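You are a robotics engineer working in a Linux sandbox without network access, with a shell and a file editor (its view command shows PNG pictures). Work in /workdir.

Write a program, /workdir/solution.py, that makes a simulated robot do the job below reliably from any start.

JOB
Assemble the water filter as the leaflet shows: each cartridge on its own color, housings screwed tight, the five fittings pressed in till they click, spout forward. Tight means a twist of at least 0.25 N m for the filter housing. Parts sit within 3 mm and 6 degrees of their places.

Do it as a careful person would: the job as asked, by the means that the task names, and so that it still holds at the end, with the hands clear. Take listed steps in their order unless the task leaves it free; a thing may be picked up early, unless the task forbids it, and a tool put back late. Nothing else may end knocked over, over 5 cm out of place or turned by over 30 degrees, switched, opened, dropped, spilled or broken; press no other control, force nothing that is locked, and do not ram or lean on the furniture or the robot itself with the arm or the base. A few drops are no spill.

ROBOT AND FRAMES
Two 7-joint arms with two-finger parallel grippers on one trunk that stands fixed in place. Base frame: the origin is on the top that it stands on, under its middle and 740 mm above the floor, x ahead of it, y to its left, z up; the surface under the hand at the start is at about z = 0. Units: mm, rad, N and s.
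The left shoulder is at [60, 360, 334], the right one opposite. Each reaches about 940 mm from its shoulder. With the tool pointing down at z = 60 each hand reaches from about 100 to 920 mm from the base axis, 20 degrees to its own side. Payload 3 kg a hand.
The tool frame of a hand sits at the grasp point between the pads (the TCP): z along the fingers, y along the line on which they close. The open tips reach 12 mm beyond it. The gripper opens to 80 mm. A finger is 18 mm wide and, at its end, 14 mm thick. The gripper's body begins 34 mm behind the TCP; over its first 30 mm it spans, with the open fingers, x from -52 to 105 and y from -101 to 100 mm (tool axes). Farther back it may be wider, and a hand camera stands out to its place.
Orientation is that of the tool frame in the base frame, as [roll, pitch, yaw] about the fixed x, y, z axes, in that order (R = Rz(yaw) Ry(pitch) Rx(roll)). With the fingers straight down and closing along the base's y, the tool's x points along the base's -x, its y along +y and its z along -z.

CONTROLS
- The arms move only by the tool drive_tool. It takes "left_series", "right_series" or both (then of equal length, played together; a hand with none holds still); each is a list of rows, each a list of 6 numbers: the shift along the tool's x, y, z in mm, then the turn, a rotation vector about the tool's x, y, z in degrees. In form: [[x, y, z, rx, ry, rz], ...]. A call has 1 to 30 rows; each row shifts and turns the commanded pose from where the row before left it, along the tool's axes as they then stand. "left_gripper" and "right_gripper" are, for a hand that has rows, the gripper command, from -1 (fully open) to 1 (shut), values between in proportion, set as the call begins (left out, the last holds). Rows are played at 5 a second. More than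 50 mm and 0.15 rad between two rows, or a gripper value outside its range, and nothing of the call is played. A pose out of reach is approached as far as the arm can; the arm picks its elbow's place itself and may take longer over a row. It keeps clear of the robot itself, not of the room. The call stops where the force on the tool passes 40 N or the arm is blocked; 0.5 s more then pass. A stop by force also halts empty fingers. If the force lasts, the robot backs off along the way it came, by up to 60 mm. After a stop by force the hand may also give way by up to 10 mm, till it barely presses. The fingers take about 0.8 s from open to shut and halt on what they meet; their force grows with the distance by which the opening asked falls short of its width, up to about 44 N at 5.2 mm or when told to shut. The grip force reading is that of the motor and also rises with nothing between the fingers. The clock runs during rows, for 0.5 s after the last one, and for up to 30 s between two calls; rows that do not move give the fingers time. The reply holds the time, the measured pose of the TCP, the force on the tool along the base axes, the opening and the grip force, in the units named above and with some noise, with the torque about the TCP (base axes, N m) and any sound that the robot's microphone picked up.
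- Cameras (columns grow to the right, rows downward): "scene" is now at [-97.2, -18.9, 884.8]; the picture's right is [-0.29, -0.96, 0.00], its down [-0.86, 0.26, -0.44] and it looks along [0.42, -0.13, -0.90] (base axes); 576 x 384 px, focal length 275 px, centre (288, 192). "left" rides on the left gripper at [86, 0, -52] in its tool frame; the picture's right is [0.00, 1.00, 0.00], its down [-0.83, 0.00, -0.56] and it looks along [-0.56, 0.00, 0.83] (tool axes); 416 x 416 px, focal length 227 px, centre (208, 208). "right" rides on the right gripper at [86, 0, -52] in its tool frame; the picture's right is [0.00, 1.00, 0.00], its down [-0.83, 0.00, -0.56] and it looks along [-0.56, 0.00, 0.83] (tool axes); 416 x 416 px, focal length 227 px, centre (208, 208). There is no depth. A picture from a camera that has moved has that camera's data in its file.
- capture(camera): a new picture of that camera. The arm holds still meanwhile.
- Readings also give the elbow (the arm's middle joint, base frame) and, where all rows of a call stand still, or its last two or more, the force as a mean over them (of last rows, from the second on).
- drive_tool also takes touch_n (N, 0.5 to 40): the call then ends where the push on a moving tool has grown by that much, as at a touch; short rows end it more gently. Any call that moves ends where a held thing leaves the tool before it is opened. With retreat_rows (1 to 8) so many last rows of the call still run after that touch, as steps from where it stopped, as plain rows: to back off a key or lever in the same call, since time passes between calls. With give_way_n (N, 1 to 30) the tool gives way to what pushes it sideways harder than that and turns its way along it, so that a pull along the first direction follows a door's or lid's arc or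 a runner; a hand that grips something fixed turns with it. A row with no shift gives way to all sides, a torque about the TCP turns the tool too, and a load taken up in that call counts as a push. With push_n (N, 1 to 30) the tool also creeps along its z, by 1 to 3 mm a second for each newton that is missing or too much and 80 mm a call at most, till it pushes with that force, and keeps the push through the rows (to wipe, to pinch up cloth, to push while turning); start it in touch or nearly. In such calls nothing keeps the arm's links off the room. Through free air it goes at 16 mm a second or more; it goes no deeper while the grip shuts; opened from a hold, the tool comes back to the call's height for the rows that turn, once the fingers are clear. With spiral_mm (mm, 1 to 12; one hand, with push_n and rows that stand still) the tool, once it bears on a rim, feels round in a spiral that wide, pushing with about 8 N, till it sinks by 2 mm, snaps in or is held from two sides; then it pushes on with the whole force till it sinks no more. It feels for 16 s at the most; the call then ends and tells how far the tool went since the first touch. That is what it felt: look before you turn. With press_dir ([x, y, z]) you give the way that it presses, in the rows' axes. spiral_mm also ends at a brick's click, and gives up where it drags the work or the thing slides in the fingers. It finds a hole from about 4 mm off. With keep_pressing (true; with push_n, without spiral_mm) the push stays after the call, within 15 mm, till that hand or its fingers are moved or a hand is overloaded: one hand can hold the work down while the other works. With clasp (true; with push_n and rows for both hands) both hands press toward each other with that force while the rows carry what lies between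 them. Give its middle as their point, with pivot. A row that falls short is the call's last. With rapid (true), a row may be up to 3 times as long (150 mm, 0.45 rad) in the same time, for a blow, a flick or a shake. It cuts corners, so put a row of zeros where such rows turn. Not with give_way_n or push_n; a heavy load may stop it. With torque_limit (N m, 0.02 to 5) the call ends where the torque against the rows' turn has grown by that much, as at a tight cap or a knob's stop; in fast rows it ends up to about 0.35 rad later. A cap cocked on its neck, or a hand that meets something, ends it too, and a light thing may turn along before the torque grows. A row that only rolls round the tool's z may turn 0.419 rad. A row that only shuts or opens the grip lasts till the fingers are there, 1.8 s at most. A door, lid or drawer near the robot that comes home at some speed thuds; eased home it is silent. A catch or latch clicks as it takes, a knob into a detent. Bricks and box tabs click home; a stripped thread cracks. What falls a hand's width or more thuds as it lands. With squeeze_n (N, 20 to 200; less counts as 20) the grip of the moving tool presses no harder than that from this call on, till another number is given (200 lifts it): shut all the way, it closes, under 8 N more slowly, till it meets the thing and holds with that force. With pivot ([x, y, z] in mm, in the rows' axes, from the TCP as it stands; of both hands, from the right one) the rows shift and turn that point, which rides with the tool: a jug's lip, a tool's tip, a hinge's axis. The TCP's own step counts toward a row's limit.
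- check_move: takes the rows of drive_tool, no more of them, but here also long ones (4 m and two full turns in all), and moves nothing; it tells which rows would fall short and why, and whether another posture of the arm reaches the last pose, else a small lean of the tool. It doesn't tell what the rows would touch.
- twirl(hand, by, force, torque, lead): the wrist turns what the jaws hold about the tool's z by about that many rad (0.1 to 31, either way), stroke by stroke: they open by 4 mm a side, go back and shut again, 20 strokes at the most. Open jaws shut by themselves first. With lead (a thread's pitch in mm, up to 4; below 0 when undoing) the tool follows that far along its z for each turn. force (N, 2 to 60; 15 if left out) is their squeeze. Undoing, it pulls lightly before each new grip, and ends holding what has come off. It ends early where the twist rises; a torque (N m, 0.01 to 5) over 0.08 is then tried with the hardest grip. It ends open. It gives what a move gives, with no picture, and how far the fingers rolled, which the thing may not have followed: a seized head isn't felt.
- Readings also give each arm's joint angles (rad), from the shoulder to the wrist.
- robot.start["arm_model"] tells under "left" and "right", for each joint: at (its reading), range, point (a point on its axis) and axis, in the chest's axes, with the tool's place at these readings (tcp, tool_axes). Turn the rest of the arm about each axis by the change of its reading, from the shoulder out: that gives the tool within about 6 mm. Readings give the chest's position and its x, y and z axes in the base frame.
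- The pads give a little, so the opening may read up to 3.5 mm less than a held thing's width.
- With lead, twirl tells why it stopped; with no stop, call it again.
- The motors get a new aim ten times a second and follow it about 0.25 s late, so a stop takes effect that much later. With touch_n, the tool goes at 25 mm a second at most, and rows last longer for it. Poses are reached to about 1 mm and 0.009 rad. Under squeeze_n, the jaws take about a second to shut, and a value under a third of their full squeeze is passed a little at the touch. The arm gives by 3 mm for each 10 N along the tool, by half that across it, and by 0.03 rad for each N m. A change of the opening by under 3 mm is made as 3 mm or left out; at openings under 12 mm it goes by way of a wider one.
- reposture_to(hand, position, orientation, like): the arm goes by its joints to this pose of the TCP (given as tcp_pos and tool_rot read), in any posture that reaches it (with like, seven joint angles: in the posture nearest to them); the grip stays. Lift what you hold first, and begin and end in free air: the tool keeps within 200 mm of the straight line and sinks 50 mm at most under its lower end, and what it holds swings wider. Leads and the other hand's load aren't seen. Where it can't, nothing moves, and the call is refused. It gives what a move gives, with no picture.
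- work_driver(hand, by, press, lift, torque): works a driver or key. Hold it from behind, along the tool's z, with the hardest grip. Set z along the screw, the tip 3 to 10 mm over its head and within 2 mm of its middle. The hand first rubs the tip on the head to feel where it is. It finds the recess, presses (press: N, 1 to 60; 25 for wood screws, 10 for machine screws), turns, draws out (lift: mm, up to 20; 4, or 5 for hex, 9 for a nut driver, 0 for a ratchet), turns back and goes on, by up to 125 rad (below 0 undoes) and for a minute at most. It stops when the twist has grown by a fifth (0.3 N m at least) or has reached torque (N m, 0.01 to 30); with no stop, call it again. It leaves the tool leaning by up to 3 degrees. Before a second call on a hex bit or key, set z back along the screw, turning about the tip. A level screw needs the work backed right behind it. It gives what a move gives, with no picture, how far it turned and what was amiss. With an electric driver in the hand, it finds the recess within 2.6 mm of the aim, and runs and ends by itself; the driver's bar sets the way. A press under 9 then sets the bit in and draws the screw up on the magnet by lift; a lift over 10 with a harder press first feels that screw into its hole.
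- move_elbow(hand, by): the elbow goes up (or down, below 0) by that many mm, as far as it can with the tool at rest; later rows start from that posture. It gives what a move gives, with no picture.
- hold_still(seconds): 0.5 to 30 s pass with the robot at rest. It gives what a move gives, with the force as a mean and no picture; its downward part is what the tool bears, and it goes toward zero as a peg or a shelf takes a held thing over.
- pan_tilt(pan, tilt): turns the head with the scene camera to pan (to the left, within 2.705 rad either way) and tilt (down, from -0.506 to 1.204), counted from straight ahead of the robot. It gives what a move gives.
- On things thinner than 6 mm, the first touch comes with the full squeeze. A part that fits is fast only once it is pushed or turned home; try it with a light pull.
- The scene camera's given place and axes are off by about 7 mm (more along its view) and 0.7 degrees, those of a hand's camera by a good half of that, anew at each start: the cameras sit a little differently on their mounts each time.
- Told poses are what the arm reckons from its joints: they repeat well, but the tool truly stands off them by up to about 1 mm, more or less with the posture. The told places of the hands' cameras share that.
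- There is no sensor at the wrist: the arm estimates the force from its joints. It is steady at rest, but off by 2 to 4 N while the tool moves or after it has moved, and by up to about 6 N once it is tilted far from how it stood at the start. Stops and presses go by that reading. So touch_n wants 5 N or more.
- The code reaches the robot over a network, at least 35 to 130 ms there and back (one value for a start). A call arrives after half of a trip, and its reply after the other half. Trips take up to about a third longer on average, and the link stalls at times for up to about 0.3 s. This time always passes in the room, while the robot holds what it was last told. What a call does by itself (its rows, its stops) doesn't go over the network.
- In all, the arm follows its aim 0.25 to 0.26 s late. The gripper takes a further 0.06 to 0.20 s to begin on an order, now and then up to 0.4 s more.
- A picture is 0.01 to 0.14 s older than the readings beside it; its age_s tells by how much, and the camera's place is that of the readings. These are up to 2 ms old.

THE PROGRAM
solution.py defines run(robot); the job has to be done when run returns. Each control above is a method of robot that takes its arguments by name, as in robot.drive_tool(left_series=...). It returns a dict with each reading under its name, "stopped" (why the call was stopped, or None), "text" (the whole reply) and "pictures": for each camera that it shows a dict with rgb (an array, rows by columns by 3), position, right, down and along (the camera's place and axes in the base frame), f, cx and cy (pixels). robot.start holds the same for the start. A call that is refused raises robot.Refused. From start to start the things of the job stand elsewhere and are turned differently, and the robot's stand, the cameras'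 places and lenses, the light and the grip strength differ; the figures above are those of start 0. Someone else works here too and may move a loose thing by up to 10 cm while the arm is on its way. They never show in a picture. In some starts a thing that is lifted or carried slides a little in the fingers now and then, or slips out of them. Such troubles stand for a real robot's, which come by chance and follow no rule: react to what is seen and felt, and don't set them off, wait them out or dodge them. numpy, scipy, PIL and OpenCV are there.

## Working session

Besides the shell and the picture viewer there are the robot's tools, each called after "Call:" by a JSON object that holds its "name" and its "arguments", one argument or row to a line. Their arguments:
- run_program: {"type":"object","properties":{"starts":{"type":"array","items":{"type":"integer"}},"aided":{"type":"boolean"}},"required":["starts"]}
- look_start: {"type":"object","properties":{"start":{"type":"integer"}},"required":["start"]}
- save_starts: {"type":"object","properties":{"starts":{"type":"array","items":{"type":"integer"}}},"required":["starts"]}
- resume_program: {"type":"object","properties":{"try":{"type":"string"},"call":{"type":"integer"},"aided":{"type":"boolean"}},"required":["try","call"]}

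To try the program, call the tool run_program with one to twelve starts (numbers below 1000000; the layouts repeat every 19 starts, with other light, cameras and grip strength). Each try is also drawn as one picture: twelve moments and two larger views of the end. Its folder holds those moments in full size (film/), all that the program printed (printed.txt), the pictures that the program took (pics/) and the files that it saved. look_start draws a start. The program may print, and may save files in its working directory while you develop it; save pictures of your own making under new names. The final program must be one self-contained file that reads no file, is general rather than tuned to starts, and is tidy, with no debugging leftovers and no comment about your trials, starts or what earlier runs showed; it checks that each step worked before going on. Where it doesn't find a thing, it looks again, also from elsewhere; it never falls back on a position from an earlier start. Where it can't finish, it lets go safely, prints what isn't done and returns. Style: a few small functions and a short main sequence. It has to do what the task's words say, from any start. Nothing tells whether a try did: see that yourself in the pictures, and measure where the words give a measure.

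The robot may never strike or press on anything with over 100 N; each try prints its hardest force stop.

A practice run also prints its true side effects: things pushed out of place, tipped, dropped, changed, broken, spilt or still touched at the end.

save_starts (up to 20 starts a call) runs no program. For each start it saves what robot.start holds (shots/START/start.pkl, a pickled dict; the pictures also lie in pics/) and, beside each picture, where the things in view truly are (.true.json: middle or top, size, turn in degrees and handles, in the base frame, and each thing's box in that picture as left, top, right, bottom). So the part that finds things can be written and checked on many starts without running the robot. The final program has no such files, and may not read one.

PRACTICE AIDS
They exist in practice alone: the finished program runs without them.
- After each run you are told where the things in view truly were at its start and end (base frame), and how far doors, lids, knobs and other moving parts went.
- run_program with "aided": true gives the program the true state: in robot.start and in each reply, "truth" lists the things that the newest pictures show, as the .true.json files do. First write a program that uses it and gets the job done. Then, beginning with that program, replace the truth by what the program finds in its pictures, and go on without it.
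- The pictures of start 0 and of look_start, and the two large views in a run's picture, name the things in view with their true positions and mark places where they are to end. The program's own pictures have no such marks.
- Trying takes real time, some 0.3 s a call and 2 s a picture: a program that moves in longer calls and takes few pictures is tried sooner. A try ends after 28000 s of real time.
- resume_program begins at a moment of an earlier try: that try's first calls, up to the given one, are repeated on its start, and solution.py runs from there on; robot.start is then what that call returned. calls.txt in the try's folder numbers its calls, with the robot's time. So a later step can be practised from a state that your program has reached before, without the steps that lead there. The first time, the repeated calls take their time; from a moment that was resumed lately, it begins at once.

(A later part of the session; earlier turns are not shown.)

```bash
cd /workdir && ls && wc -l src/* && cat src/h_*.py
```

```text
ba.py
build.py
cal_004_right.npy
cal_005_left.npy
cal_005_right.npy
cr.py
dims.py
ds.py
e1.py
e10.py
e11.py
e12.py
e2.py
e3.py
e35.py
e4.py
e5.py
e6.py
e7.py
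e8.py
e9.py
ed.py
el.py
fake.py
fs.py
fs2.py
k.py
ld.py
lib.py
logm.py
mc.py
mc2.py
mont.py
par.sh
pics
pl.py
runs
sc.py
shots
show.py
sl.py
solution.py
src
src_bak_031
st_elbow.py
st_hand.py
st_snap.py
st_spiral.py
start0
t.py
t2.py
t4.py
t69.py
t76.py
t76b.py
t82.py
tb.py
tc.py
tcast.py
tcast2.py
tcm.py
tcm2.py
tcm3.py
te.py
tf.py
th.py
th2.py
th3.py
th4.py
th5.py
th6.py
th7.py
th8.py
tm.py
tn.py
tp.py
tq.py
tr.py
trg.py
tsg.py
tsg2.py
tsl.py
tsp.py
tv.py
tva.sh
tw.py
unused.py
v
x_cm.py
x_collect.py
x_debug.py
x_e1.py
x_res.py
  226 src/a_geom.py
   67 src/b_models.py
  130 src/c_kin.py
  364 src/d_vision.py
  236 src/e_robot.py
   60 src/exp_lib.py
  275 src/f_plan.py
  194 src/g_look.py
  239 src/h_handle.py
   99 src/i_main.py
 1890 total
# ---------------------------------------------------------------- handling the parts

TWIST = 0.38        # N m, well over what counts as tight
PAD_GIVE = 1.0      # by which the opening reads less than the width of what is held


def raised(pose, height):
    return shift(z=height) @ pose


def sighted(cell, thing, view, tool):
    """A tool pose that was planned at a thing, moved to where this hand's camera sees the thing.

    The more level the camera looks, the less is made of what it tells along its line of sight.
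    """
    (_, score), pose = refit(cell, thing, [view], (30, 30, 0, 0, 0, 0.03 * (thing.model.radius > 100)), (5, 3, 1.5, 1))
    if score < 0.9 * FOUND or norm(pose[:3, 3] - thing.pose[:3, 3]) > 8:
        raise Setback(f"the {thing.name} is not where it was")
    moved = pose @ inv(thing.pose) @ tool
    x, y, z = (tool - view.camera)[:3, 3]
    doubt = 0.36 * np.outer((x, y, 0), (x, y, 0)) / (0.36 * (x * x + y * y) + z * z)
    return shift(*doubt @ (tool - moved)[:3, 3]) @ moved


def check_in_hand(arm, view):
    """Correct the pose of the held, upright part by what the hand's camera shows of it across its line of sight."""
    part, middle = arm.held, arm.held.middle()
    pose = fit(part.model, part.pose, [view], (5, 3, 1.5, 1, 1), (3, 3, 3, 0.02, 0.02, 0.15 * (not part.model.round)))
    sight = (middle - view.camera[:3, 3]) / norm(middle - view.camera[:3, 3])
    off = apply(pose, part.model.middle[None])[0] - middle
    twist = heading(pose @ inv(part.pose)) * (abs(sight[2]) > 0.6)      # a level view doesn't tell the heading
    if abs(twist) > 7 * DEG:
        raise Setback("it sits askew in the fingers")
    moved = shift(*middle + 0.75 * (off - off @ sight * sight)) @ turn("z", 0.75 * twist) @ shift(*-middle)
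    arm.carry(part, inv(arm.pose) @ moved @ part.pose)


def hover(hold):
    """Bring the hand to above a hold, and take a picture from there."""
    hold.arm.travel(hold.q)
    return hold.arm.capture()


def lower(arm, goal, gentle=8.0):
    """Go straight down to a pose, the last stretch slowly, and stop at a touch. Returns the height still to go."""
    arm.ceiling = max(arm.ceiling, arm.pose[2, 3])
    over = raised(goal, max(arm.pose[2, 3] - goal[2, 3] - 5, gentle))
    if arm.slide(over, touch_n=15) and arm.slide(raised(goal, gentle), touch_n=12):
        arm.slide(goal, 1.5, touch_n=7)
    return arm.pose[2, 3] - goal[2, 3]


def lift(arm):
    """Go straight up to where the hand came down from."""
    if arm.ceiling > arm.pose[2, 3] + 2 and not arm.slide(raised(arm.pose, arm.ceiling - arm.pose[2, 3]), 15):
        raise Setback("the hand could not be lifted")


def pull_out(arm):
    """Draw the held fitting gently out of the hole that it stands in; where it jams, rock it free."""
    clear = raised(arm.pose, STEM + 3)
    for angle in np.radians((2, 2, 3, 3, 4, 4)):
        if arm.slide(clear, 1.5, touch_n=6):
            return
        here, stem = arm.pose, shift(*arm.held.pose[:3, 3]) @ shift(z=STEM / 2)
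        for rocked in stem @ turn("z", circle(4)) @ turn("x", angle) @ turn("z", -circle(4)) @ inv(stem) @ here:
            arm.slide(rocked)
        arm.slide(here)
    raise Setback("it sticks in its hole")


def push(arm, force, **options):
    arm.rows(np.zeros((8, 6)), push_n=force, press_dir=(-arm.pose[2, :3]).tolist(), **options)


@contextlib.contextmanager
def holding(cell, part, hold):
    """Come down on a part and grip it; afterwards, whatever happens, let go of it and draw the hand up."""
    arm, grip = hold.arm, hold.grip
    opening, deeper = min(grip.width + grip.play, 80), 4 * (part.model is RING)
    part.tried.append(hold.tool)
    try:
        arm.grip(opening)
        tool = sighted(cell, part, hover(hold), hold.tool)
        if lower(arm, raised(tool, -deeper) @ shift(z=-grip.back), 8 + deeper) > 3 + deeper:
            part.tried += [hold.tool] * (not cell.reply["stopped"])     # what is out of reach isn't worth a second try
            raise Setback("the hand did not get down to it")
        if grip.back:
            arm.slide(tool, 1.5, touch_n=7)
        if not 1.5 < arm.grip(0) < opening - 2 or abs(arm.read("opening") + PAD_GIVE - grip.width) > grip.doubt:
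            raise Setback("the fingers did not close on it")
        arm.carry(part, shift(*difference(arm.pose, tool)[:3] * (1, 0, 1)) @ inv(grip.frame))
        yield
    except Setback:
        if arm.held:
            lower(arm, raised(arm.pose, -arm.pose[2, 3]))
        raise
    finally:
        arm.let_go(opening)
        if grip.back:
            arm.slide(arm.pose @ shift(z=-grip.back), touch_n=12)
        lift(arm)


def guide_in(arm, part, tool, force):
    """Lower a part onto its peg or into its hole; if it meets the rim, feel round for the way in."""
    rim, clicks = part.kind.rim, arm.cell.clicks
    if lower(arm, raised(tool, -3), rim + 9) - 3 > rim / 2 or part.model is HOUSING:
        push(arm, force, spiral_mm=5)
    if arm.pose[2, 3] - tool[2, 3] > max(rim / 2 + 2, 7) and arm.cell.clicks == clicks:
        raise Setback("it did not go in")


def screw_tight(cell, arm):
    """Screw the held housing down. Returns whether it got tight."""
    for _ in range(3):
        reply = cell.call("twirl", hand=arm.side, by=14, force=30, torque=TWIST, lead=2)
        if "rose to the torque" in reply["text"]:
            return True
    return False


def fasten(cell, arm, part, clicks):
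    """Screw or press home a part that is held in its seat. clicks: how many had been heard before it got there."""
    if part.model is HOUSING:
        part.fast = screw_tight(cell, arm)
    elif part.model in FITTINGS:
        for force in (22, 30):
            if cell.clicks == clicks:
                push(arm, force)
        part.fast = cell.clicks > clicks
    else:
        push(arm, 28)
        part.fast = True


def insert(cell, part, hold, tool):
    """Fit the held part into its seat. One whose heading is in doubt is left standing loose, to be looked at first."""
    arm, clicks = hold.arm, cell.clicks
    if part.model is SPOUT or (part.model is ELBOW and hold.grip.cost >= LAST_RESORT):
        guide_in(arm, part, tool, 8)
        part.fast = cell.clicks > clicks
    else:
        guide_in(arm, part, tool, 10 if part.model is HOUSING else 20)
        fasten(cell, arm, part, clicks)
        if part.model in FITTINGS and not part.fast:
            raise Setback("it did not click home")


def put(cell, part, hold, stop):
    """Take the held part to a stop, and set it down or fit it there."""
    arm = hold.arm
    lift(arm)
    view = hover(hold)
    if stop.fixture is cell.base and part.model not in (RING, HOUSING, SPOUT):
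        check_in_hand(arm, view)
    tool = hold.tool @ inv(hold.grip.frame) @ inv(arm.in_hand)
    if stop.fixture:
        tool = sighted(cell, stop.fixture, view, tool)
    if not stop.fixture or part.model is RING:  # a ring is let go just over its neck
        if lower(arm, tool if stop.fixture else raised(tool, -7), 14) > 35:
            raise Setback("something is in the way where it is to go")
    elif stop.fixture is cell.base:
        insert(cell, part, hold, tool)
    else:
        guide_in(arm, part, tool, 8)
    if stop.fixture is cell.base:
        arm.carry(part, inv(arm.pose) @ cell.seat(part))


def move(cell, part, start, end, stop):
    """Take a part from where it is to a stop; if that goes wrong, put it back."""
    in_hole = any(norm(hole[:3, 3] - part.pose[:3, 3]) < 6 for hole in cell.peg_holes())
    origin, part.fast = Stop(part.pose, 0, cell.peg_board if in_hole else None), False
    with holding(cell, part, start):
        if part.model in FITTINGS and lean(part.pose) < 20 * DEG:
            pull_out(start.arm)
        try:
            put(cell, part, end, stop)
        except Setback:
            if start.arm.held:
                part.tried.append(end.tool)
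                put(cell, part, start, origin)
                start.arm.held = None
            raise


def best_hold(cell, part, grips, pose, any_side=True):
    holds = [find_hold(arm, part, grip, pose, any_side) for arm in cell.arms for grip in grips]
    if not any(holds):
        raise Setback("no way of reaching it in its seat was found")
    return min(filter(None, holds), key=lambda hold: hold.cost + hold.grip.cost)


def refasten(cell, part):
    """Grip a part that stands loose in its seat and turn it to its heading. If that takes little, screw or press it home."""
    hold = best_hold(cell, part, [grip for grip in part.kind.grips if grip.upright], part.pose)
    seat, error, arm, clicks = cell.seat(part), heading_error(cell, part), hold.arm, cell.clicks
    slight = abs(error) < 4 * DEG               # then half of it may be the cameras' own
    with holding(cell, part, hold):
        if not part.model.round:
            arm.slide(seat @ turn("z", -error / 2 if slight else -error) @ inv(seat) @ arm.pose, torque_limit=0.5)
        if slight:
            fasten(cell, arm, part, clicks)


def press_home(cell, part):
    """Press on top of a fitting that stands loose in its port, with the tips of the shut fingers: they cannot turn it."""
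    pokes = [Grip(turn("z", a) @ shift(z=part.model.high[2] + 1) @ turn("y", tilt) @ DOWN @ shift(9 * np.sign(tilt), 0, -12),
                  0, 0, 4 * abs(tilt), True) for tilt in np.radians((0, 12, -12, 25, -25, 40, -40)) for a in circle(12)]
    hold, clicks = best_hold(cell, part, pokes, part.pose), cell.clicks
    part.tried.append(hold.tool)
    hold.arm.grip(0)
    if lower(hold.arm, raised(sighted(cell, part, hover(hold), hold.tool), -5), 12) < 12:
        fasten(cell, hold.arm, part, clicks)
    lift(hold.arm)
    hold.arm.grip(40)


def settle_ring(cell, part):
    """Sweep a ring that hangs on its neck to the middle, and push it down with the tips of the open fingers."""
    x, y, _ = apply(inv(cell.seat(part)), part.middle()[None])[0]
    size, play = 2 * RING.high[0], min(2 * np.hypot(x, y) + 6, 21)
    sweeps = [Grip(turn("z", np.arctan2(x, -y) + a) @ shift(z=13) @ DOWN, size, play, 12 * np.sin(a) ** 2, True)
              for a in circle(24)]
    hold = best_hold(cell, part, sweeps, cell.seat(part), any_side=False)
    arm = hold.arm
    part.tried.append(hold.tool)
    arm.grip(size + play)
    tool = sighted(cell, cell.base, hover(hold), hold.tool)
    lower(arm, raised(tool, -3), 24)
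    arm.grip(size - 1)
    arm.grip(size + play)
    if arm.slide(raised(tool, 30), touch_n=12):
        arm.grip(size - 7)
        lower(arm, raised(tool, 5), 20)
    lift(arm)
```

```bash
cd /workdir && cat src/i_*.py && cat x_debug.py && cat x_res.py && cat x_e1.py
```

```text
# ---------------------------------------------------------------- the job

def leaflet_steps():
    """The parts, step by step as the leaflet has them."""
    def fitting(name, kind, port, turned=0):
        return Part(name, kind, shift(*PORTS[port], PORT_TOP - STEM) @ turn("z", turned * DEG))

    cartridges = {"white": "sediment cartridge", "black": "carbon cartridge", "green": "mineral cartridge"}
    return [[Part("seal ring", RING_KIND, shift(*at, BASE_TOP)) for at in NECKS.values()],
            [Part(name, CARTRIDGE_KINDS[paint], shift(*NECKS[paint], BASE_TOP)) for paint, name in cartridges.items()],
            [Part("filter housing", HOUSING_KIND, shift(*at, 44.5)) for at in NECKS.values()],
            [fitting("inlet elbow", ELBOW_KIND, "blue", 90), fitting("pressure gauge", GAUGE_KIND, "brass"),
             fitting("flush stopper", STOPPER_KIND, "red"), fitting("tap knob", KNOB_KIND, "black")],
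            [fitting("filter spout", SPOUT_KIND, "white")]]


def next_move(cell, part):
    """The part to move next for this one's sake, and the move: its own if there is one, else a move that makes room."""
    loose = [other for other in neighbours(part.model, part.pose, cell.things, 130)
             if isinstance(other, Part) and other is not part and not other.fast]
    groups = [[other] for other in sorted(loose, key=lambda other: -other.model.radius)] + [loose] * (len(loose) > 1)
    for planner in (plan, plan_out):
        with contextlib.suppress(Setback):
            return part, planner(cell, part)
        for group in groups[:None if planner is plan_out else len(loose)]:
            with contextlib.suppress(Setback):
                with cell.supposing(dict.fromkeys(group)):
                    start, end, _ = planner(cell, part)
                space = np.vstack([space_of(start), space_of(end)])
                other = min(group, key=lambda other: other.model.distance(other.pose, space_of(start)).min())
                locate(cell, other)
                return other, plan_aside(cell, other, space)
    raise Setback("no way of gripping it was found")


def fit_part(cell, part):
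    """Look at a part and do the next thing that it needs, until it is fast and is seen in its seat."""
    for _ in range(7):
        locate(cell, part)
        if part.fast and not in_seat(cell, part):       # the base may have been moved along with it
            look_over(cell)
            locate(cell, part)
        if not in_seat(cell, part):
            mover, plan_of_move = next_move(cell, part)
            move(cell, mover, *plan_of_move)
        elif part.model is RING and part.middle()[2] > BASE_TOP + 5.5:
            settle_ring(cell, part)
        elif part.model is not RING and not part.fast:
            refasten(cell, part)
        elif abs(heading_error(cell, part)) > 6 * DEG:
            raise Setback("it has snapped in askew")
        else:
            part.done, part.fast, part.pose = True, True, cell.seat(part)
            return


def free_hemmed_in(cell, earlier, step):
    """Move those of a step's parts off the filter base that could not be gripped once the earlier ones stand on it."""
    space = np.vstack([move_balls(cell.seat(part), part.kind.balls) for part in earlier]) + (0, 0, 0, 70)
    for part in step:
        if part.pose is not None and part.model.distance(part.pose, space).min() < 0:
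            with cell.supposing({other: cell.seat(other) for other in earlier}):
                free = any(find_hold(arm, part, grip, part.pose) for grip in part.grips() for arm in cell.arms)
            if not free:
                with contextlib.suppress(Setback):
                    locate(cell, part)
                    move(cell, part, *plan_aside(cell, part, space))


def do_step(cell, step):
    """Fit the parts of one step, in several rounds; after a setback, the table is looked over anew."""
    for part in step * 10:
        try:
            if not part.done:
                fit_part(cell, part)
        except Setback as setback:
            print(f"{part.name}: {setback}")
            with contextlib.suppress(Setback):
                look_over(cell)
    if not all(part.done for part in step):
        raise Setback("a step of the leaflet could not be finished")


def run(robot):
    cell, steps = Cell(robot), leaflet_steps()
    parts = sum(steps, [])
    try:
        take_stock(cell, parts)
        for number, step in enumerate(steps, 1):
            if step[0].model is not RING and number < len(steps):
                free_hemmed_in(cell, sum(steps[:number], []), steps[number])
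            do_step(cell, step)
    except Setback as setback:
        print(f"Stopped: {setback}")
    for arm in cell.arms:
        with contextlib.suppress(Setback):
            arm.travel(PARKED)
    left = [part.name for part in parts if not part.done]
    print("Not done: " + ", ".join(left) if left else "The water filter is assembled.")


# ================================================================ development harness
import sys, time, pickle, traceback
np.set_printoptions(precision=1, suppress=True, linewidth=200)
class Spy:
    def __init__(s, robot): s.r=robot; s.start=robot.start; s.Refused=robot.Refused; s.n=0; s.truth=robot.start.get('truth') or []; s.t=0; s.last=robot.start; s.log=[]
    def __getattr__(s, name):
        def f(**k):
            s.n+=1; h=k.get('hand') or ('left' if 'left_series' in k else 'right')
            if name=='reposture_to':
                c=CELL[0]; a=c.arms[h=='right']
                e=dict(n=s.n,side=h,q=a.q,other=a.other.q,goal=np.array(k['like']),op=float(a.read('opening')),hand=a.outline(),held=a.held and a.held.name,things=[(t.name,t.pose) for t in c.things if t is not a.held],got=None); s.log.append(e)
            try: r=getattr(s.r,name)(**k)
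            except s.Refused as x: print('  #%d %s REFUSED %s'%(s.n,name,str(x)[:100])); s.n-=1; raise
            if name=='reposture_to': e['got']=np.array(r[h+'_joint angles']); e['dt']=r['time']-s.t
            if r.get('truth'): s.truth=r['truth']
            if name=='capture': s.pic=r['pictures'][k['camera']]; return r
            s.t=r.get('time',s.t); s.last=r
            extra=' '.join(l for l in r['text'].split('\n') if l and not l.startswith(('left','right','time','chest','head','stops so')))
            for a,b in (('; the commanded pose now lies on the row\'s line, as far along as the tool got',''),('; the commanded pose is now the measured one',''),('the force on the tool changed by as much as was asked','touch'),(' (right hand)',''),(' (left hand)',''),('it sank and bears again, or is held from two sides','sank/held'),('tool went since the first touch','went')): extra=extra.replace(a,b)
            if extra or 'push_n' in k or VERBOSE[0] and name!='reposture_to': print('  #%d t%.0f %s%s'%(s.n,s.t,name[:5],k.get('push_n','')),h[0],np.array(r[h+'_tcp_pos']),'F',np.array(r[h+'_ft_force']).round(),'op',r[h+'_opening'],extra[:200])
            return r
        return f
VERBOSE=[0]; SPY=[]; CELL=[]
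_ci=Cell.__init__
def _cell(s,r): _ci(s,r); CELL.append(s)
Cell.__init__=_cell
def true_of(thing, pose=None):
    pose=thing.pose if pose is None else pose
    c=[t for t in SPY[0].truth if t['name']==thing.name or thing.name in t['name']]
    if pose is None: return ''
    m=apply(pose,thing.model.middle[None])[0]; s='at %s lean %.0f'%(m.round(),lean(pose)/DEG)+('' if thing.model.round else ' hd %.0f'%(heading(pose)/DEG))
    if not c: return s
    t=min(c,key=lambda t:norm(m-t['centre']))
    return s+' err %s tilt %s'%(m-t['centre'],t['tilt'])+('' if thing.model.round else ' yaw %.0f'%(t['yaw']+90))
_View=View.__init__
def _init(s,picture,arm): _View(s,picture,arm); s.rgb=picture['rgb']; s.n=SPY[0].n; s.pic=picture
View.__init__=_init
def snap(view,items,tag):
    k=2; im=cv2.resize(view.rgb[...,::-1],None,fx=k,fy=k,interpolation=cv2.INTER_CUBIC)
    for m,T in items:
        if T is None: continue
        l=outline(m,T[None],view); uv=view.project(apply(inv(view.camera)@T,l.points[0]))[l.weight[0]>0]
        for p in (uv+.5)*k-.5: cv2.circle(im,tuple(int(x) for x in np.clip(p,-9999,9999)*8),8,(255,0,255),-1,cv2.LINE_AA,3)
    im=np.ascontiguousarray(im[::-1,::-1]); cv2.putText(im,tag,(5,60),0,.9,(0,255,255),2); cv2.imwrite(f'v{view.n:04d}.jpg',im,[1,80])
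def state(cell,thing): return [(t.name,t.pose,(getattr(t,'done',0),getattr(t,'fast',0)),t is thing) for t in cell.all]
def dump(name,cell,thing,views,**k):
    pickle.dump(dict(name=thing.name,pose=thing.pose,things=state(cell,thing),truth=SPY[0].truth,qs=[a.q for a in cell.arms],
        views=[(v.pic,v.arm.side,v.tool,v.opening) for v in views],ce=[a.camera_error for a in cell.arms],casts=[[np.median(a.casts,0)] if a.casts else [] for a in cell.arms],**k),open(f'{name}{SPY[0].n:04d}.pkl','wb'))
_best=best_place
def best_place(cell,thing,views,extent=None):
    t=time.process_time(); s,P=_best(cell,thing,views,extent)
    print(' #%d %s %s %.2f'%(SPY[0].n,'see' if len(views)<6 else 'survey',thing.name,s),true_of(thing,P) if P is not None and len(views)!=6 else '' if P is None else '%s lean %.0f'%(apply(P,thing.model.middle[None])[0].round(),lean(P)/DEG),extent if extent and len(views)<6 else '')
    if len(views)<6 or thing is cell.base:
        dump('b',cell,thing,views,extent=extent,result=P)
        for v in views: snap(v,[(thing.model,P)],thing.name)
    return s,P
_refit=refit; ITEMS={}
def refit(cell,thing,views,play,*a,**k):
    view=views[0]; s,P=_refit(cell,thing,views,play,*a,**k); d=difference(thing.pose,P); held=view.arm.held is thing
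    print(' #%d %s %s %.2f>%.2f by %s %.1fdeg;'%(SPY[0].n,'held' if held else 'refit',thing.name,*s,(apply(P,thing.model.middle[None])[0]-thing.middle()),norm(d[3:])/DEG),true_of(thing,P))
    if len(views)>1: return s,P
    ITEMS.setdefault(view.n,[]).append((thing.model,P)); snap(view,ITEMS[view.n],thing.name); dump('h' if held else 'r',cell,thing,[view],result=P)
    return s,P
_move=move
def move(cell,o,a,b,stop):
    G=a.grip.frame
    print('#%d t%.0f MOVE %s: %s tilt %.0f w%.0f/%.0f cost %.1f,%.1f,%.1f rise %.0f,%.0f -> %s %s lean %.0f'%(SPY[0].n,SPY[0].t,o.name,a.arm.side,np.arccos(-G[2,2])/DEG*np.sign(G[2,0]+1e-6),
        a.grip.width,a.grip.play,a.grip.cost,a.cost,b.cost,a.rise,b.rise,stop.fixture and stop.fixture.name,stop.pose[:3,3].round(),lean(stop.pose)/DEG))
    return _move(cell,o,a,b,stop)
_next=next_move
def next_move(cell,part):
    dump('p',cell,part,[],tried=part.tried); t=time.process_time()
    try: return _next(cell,part)
    finally:
        if time.process_time()-t>15: print('  slow plan %.0f'%(time.process_time()-t))
_ref=refasten
def refasten(cell,part): print('#%d t%.0f REFASTEN %s fast %s'%(SPY[0].n,SPY[0].t,part.name,part.fast)); return _ref(cell,part)
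_press=settle_ring
def settle_ring(cell,part): print('#%d t%.0f PRESS'%(SPY[0].n,SPY[0].t)); _press(cell,part)
_lower=lower
def lower(arm,goal,*a):
    r=_lower(arm,goal,*a)
    if arm.held: print('  #%d lowered %.1f'%(SPY[0].n,r),(arm.pose[:2,3]-goal[:2,3]))
    return r
_route=Arm.route
def route(s,goal):
    try: return _route(s,goal)
    except Setback: pickle.dump(dict(side=s.side,q=s.q,other=s.other.q,goal=goal,hand=s.outline(),things=[(t.name,t.pose) for t in s.cell.things if t is not s.held]),open('noway%04d.pkl'%SPY[0].n,'wb')); raise
Arm.route=route
def _sbi(s,*a):
    Exception.__init__(s,*a)
    if 'no way of gripping it was' not in a[0] and not isinstance(s,Refusal): print('  #%d SETBACK'%SPY[0].n,a[0][:120])
Setback.__init__=_sbi
_run=run
def run(robot):
    real=sys.stdout; sys.stdout=open('out.txt','w',buffering=1); SPY.append(Spy(robot)); t=time.time()
    try: _run(SPY[0])
    except Exception: traceback.print_exc(file=sys.stdout); print('CRASH',file=real)
    pickle.dump(SPY[0].log,open('moves.pkl','wb'))
    print('END t%.0f real %.0f cpu %.0f'%(SPY[0].t,time.time()-t,time.process_time())); sys.stdout=real
    L=open('out.txt').read().split('\n'); print(L[-2],'setbacks',sum('SETBACK' in l for l in L),L[-3])


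# ================================================================ resume helpers
def restore(path):
    """A cell with the things of a dump."""
    d=pickle.load(open(path,'rb')); cell=Cell(SPY[0]); steps=leaflet_steps(); parts=sum(steps,[])
    cell.unseen=[]; d['things']=[t for t in d['things'] if t[0]!='unseen things']; F={t.name:t for t in [cell.base,cell.peg_board,Thing('rib board',RIB_BOARD),Thing('leaflet',LEAFLET)]}; cell.all+=[F[t[0]] for t in d['things'] if t[0] in F]+parts
    me=None
    for t,(n,P,(done,fast),it) in zip(cell.all,d['things']):
        assert t.name==n,(t.name,n); t.pose=P; t.fast=bool(fast); t.done=bool(done)
        if it: me=t
    for a,c in zip(cell.arms,d['ce']): a.camera_error=c
    for a,c in zip(cell.arms,d.get('casts',())): a.casts=list(c)*5
    if d.get('result') is not None and '/b' in path: me.pose=squared(me.model,d['result'])
    if 'left_tcp_pos' not in cell.reply: cell.call('hold_still',seconds=0.5)
    return cell,steps,me
def shot(arm,tag):
    v=arm.capture(); snap(v,[],tag)
def _run(robot):
    cell,steps,part=restore('/workdir/runs/035_start86/r0622.pkl')
    arm=cell.arms[1]; op=float(arm.read('opening')); T0=arm.pose; tool0=raised(T0,-44)
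    def rd(tag):
        arm.capture(); t=[t for t in SPY[0].truth if t['name']==part.name]
        y=arm.pose[:3,1]; hy=np.arctan2(y[1],y[0])/DEG
        print(tag,'F',arm.read('ft_force'),'op',arm.read('opening'),'hand y %.1f'%hy,[(x['centre'],x['tilt'],x['yaw']+90) for x in t]); return (t[0]['yaw']+90)*DEG if t else None
    h0=rd('hover')
    tool=sighted(cell,part,arm.capture(),tool0)
    lower(arm,tool); rd('down')
    arm.grip(0); rd('shut'); arm.carry(part,inv(arm.pose)@part.pose); here=arm.pose
    pull_out(arm); rd('pulled')
    arm.slide(here,1.5,touch_n=7); arm.let_go(op); h=rd('back')
    axis=shift(*(tool@inv(tool0)@part.pose)[:3,3])
    for dx,dy in ((0,0),(0,3),(0,-3),(3,0),(-3,0),(3,3),(-3,3),(3,-3),(-3,-3),(6,3),(-6,3),(6,-3),(-6,-3),(0,0)):
        T=axis@turn('z',h-h0)@inv(axis)@tool@shift(dx,dy)
        arm.slide(T,5); a=rd(f'at {dx},{dy}'); arm.grip(0); b=rd('   shut'); arm.grip(op); h=rd('   open'); print('   ==> twist %.0f'%((b-a)/DEG))
```

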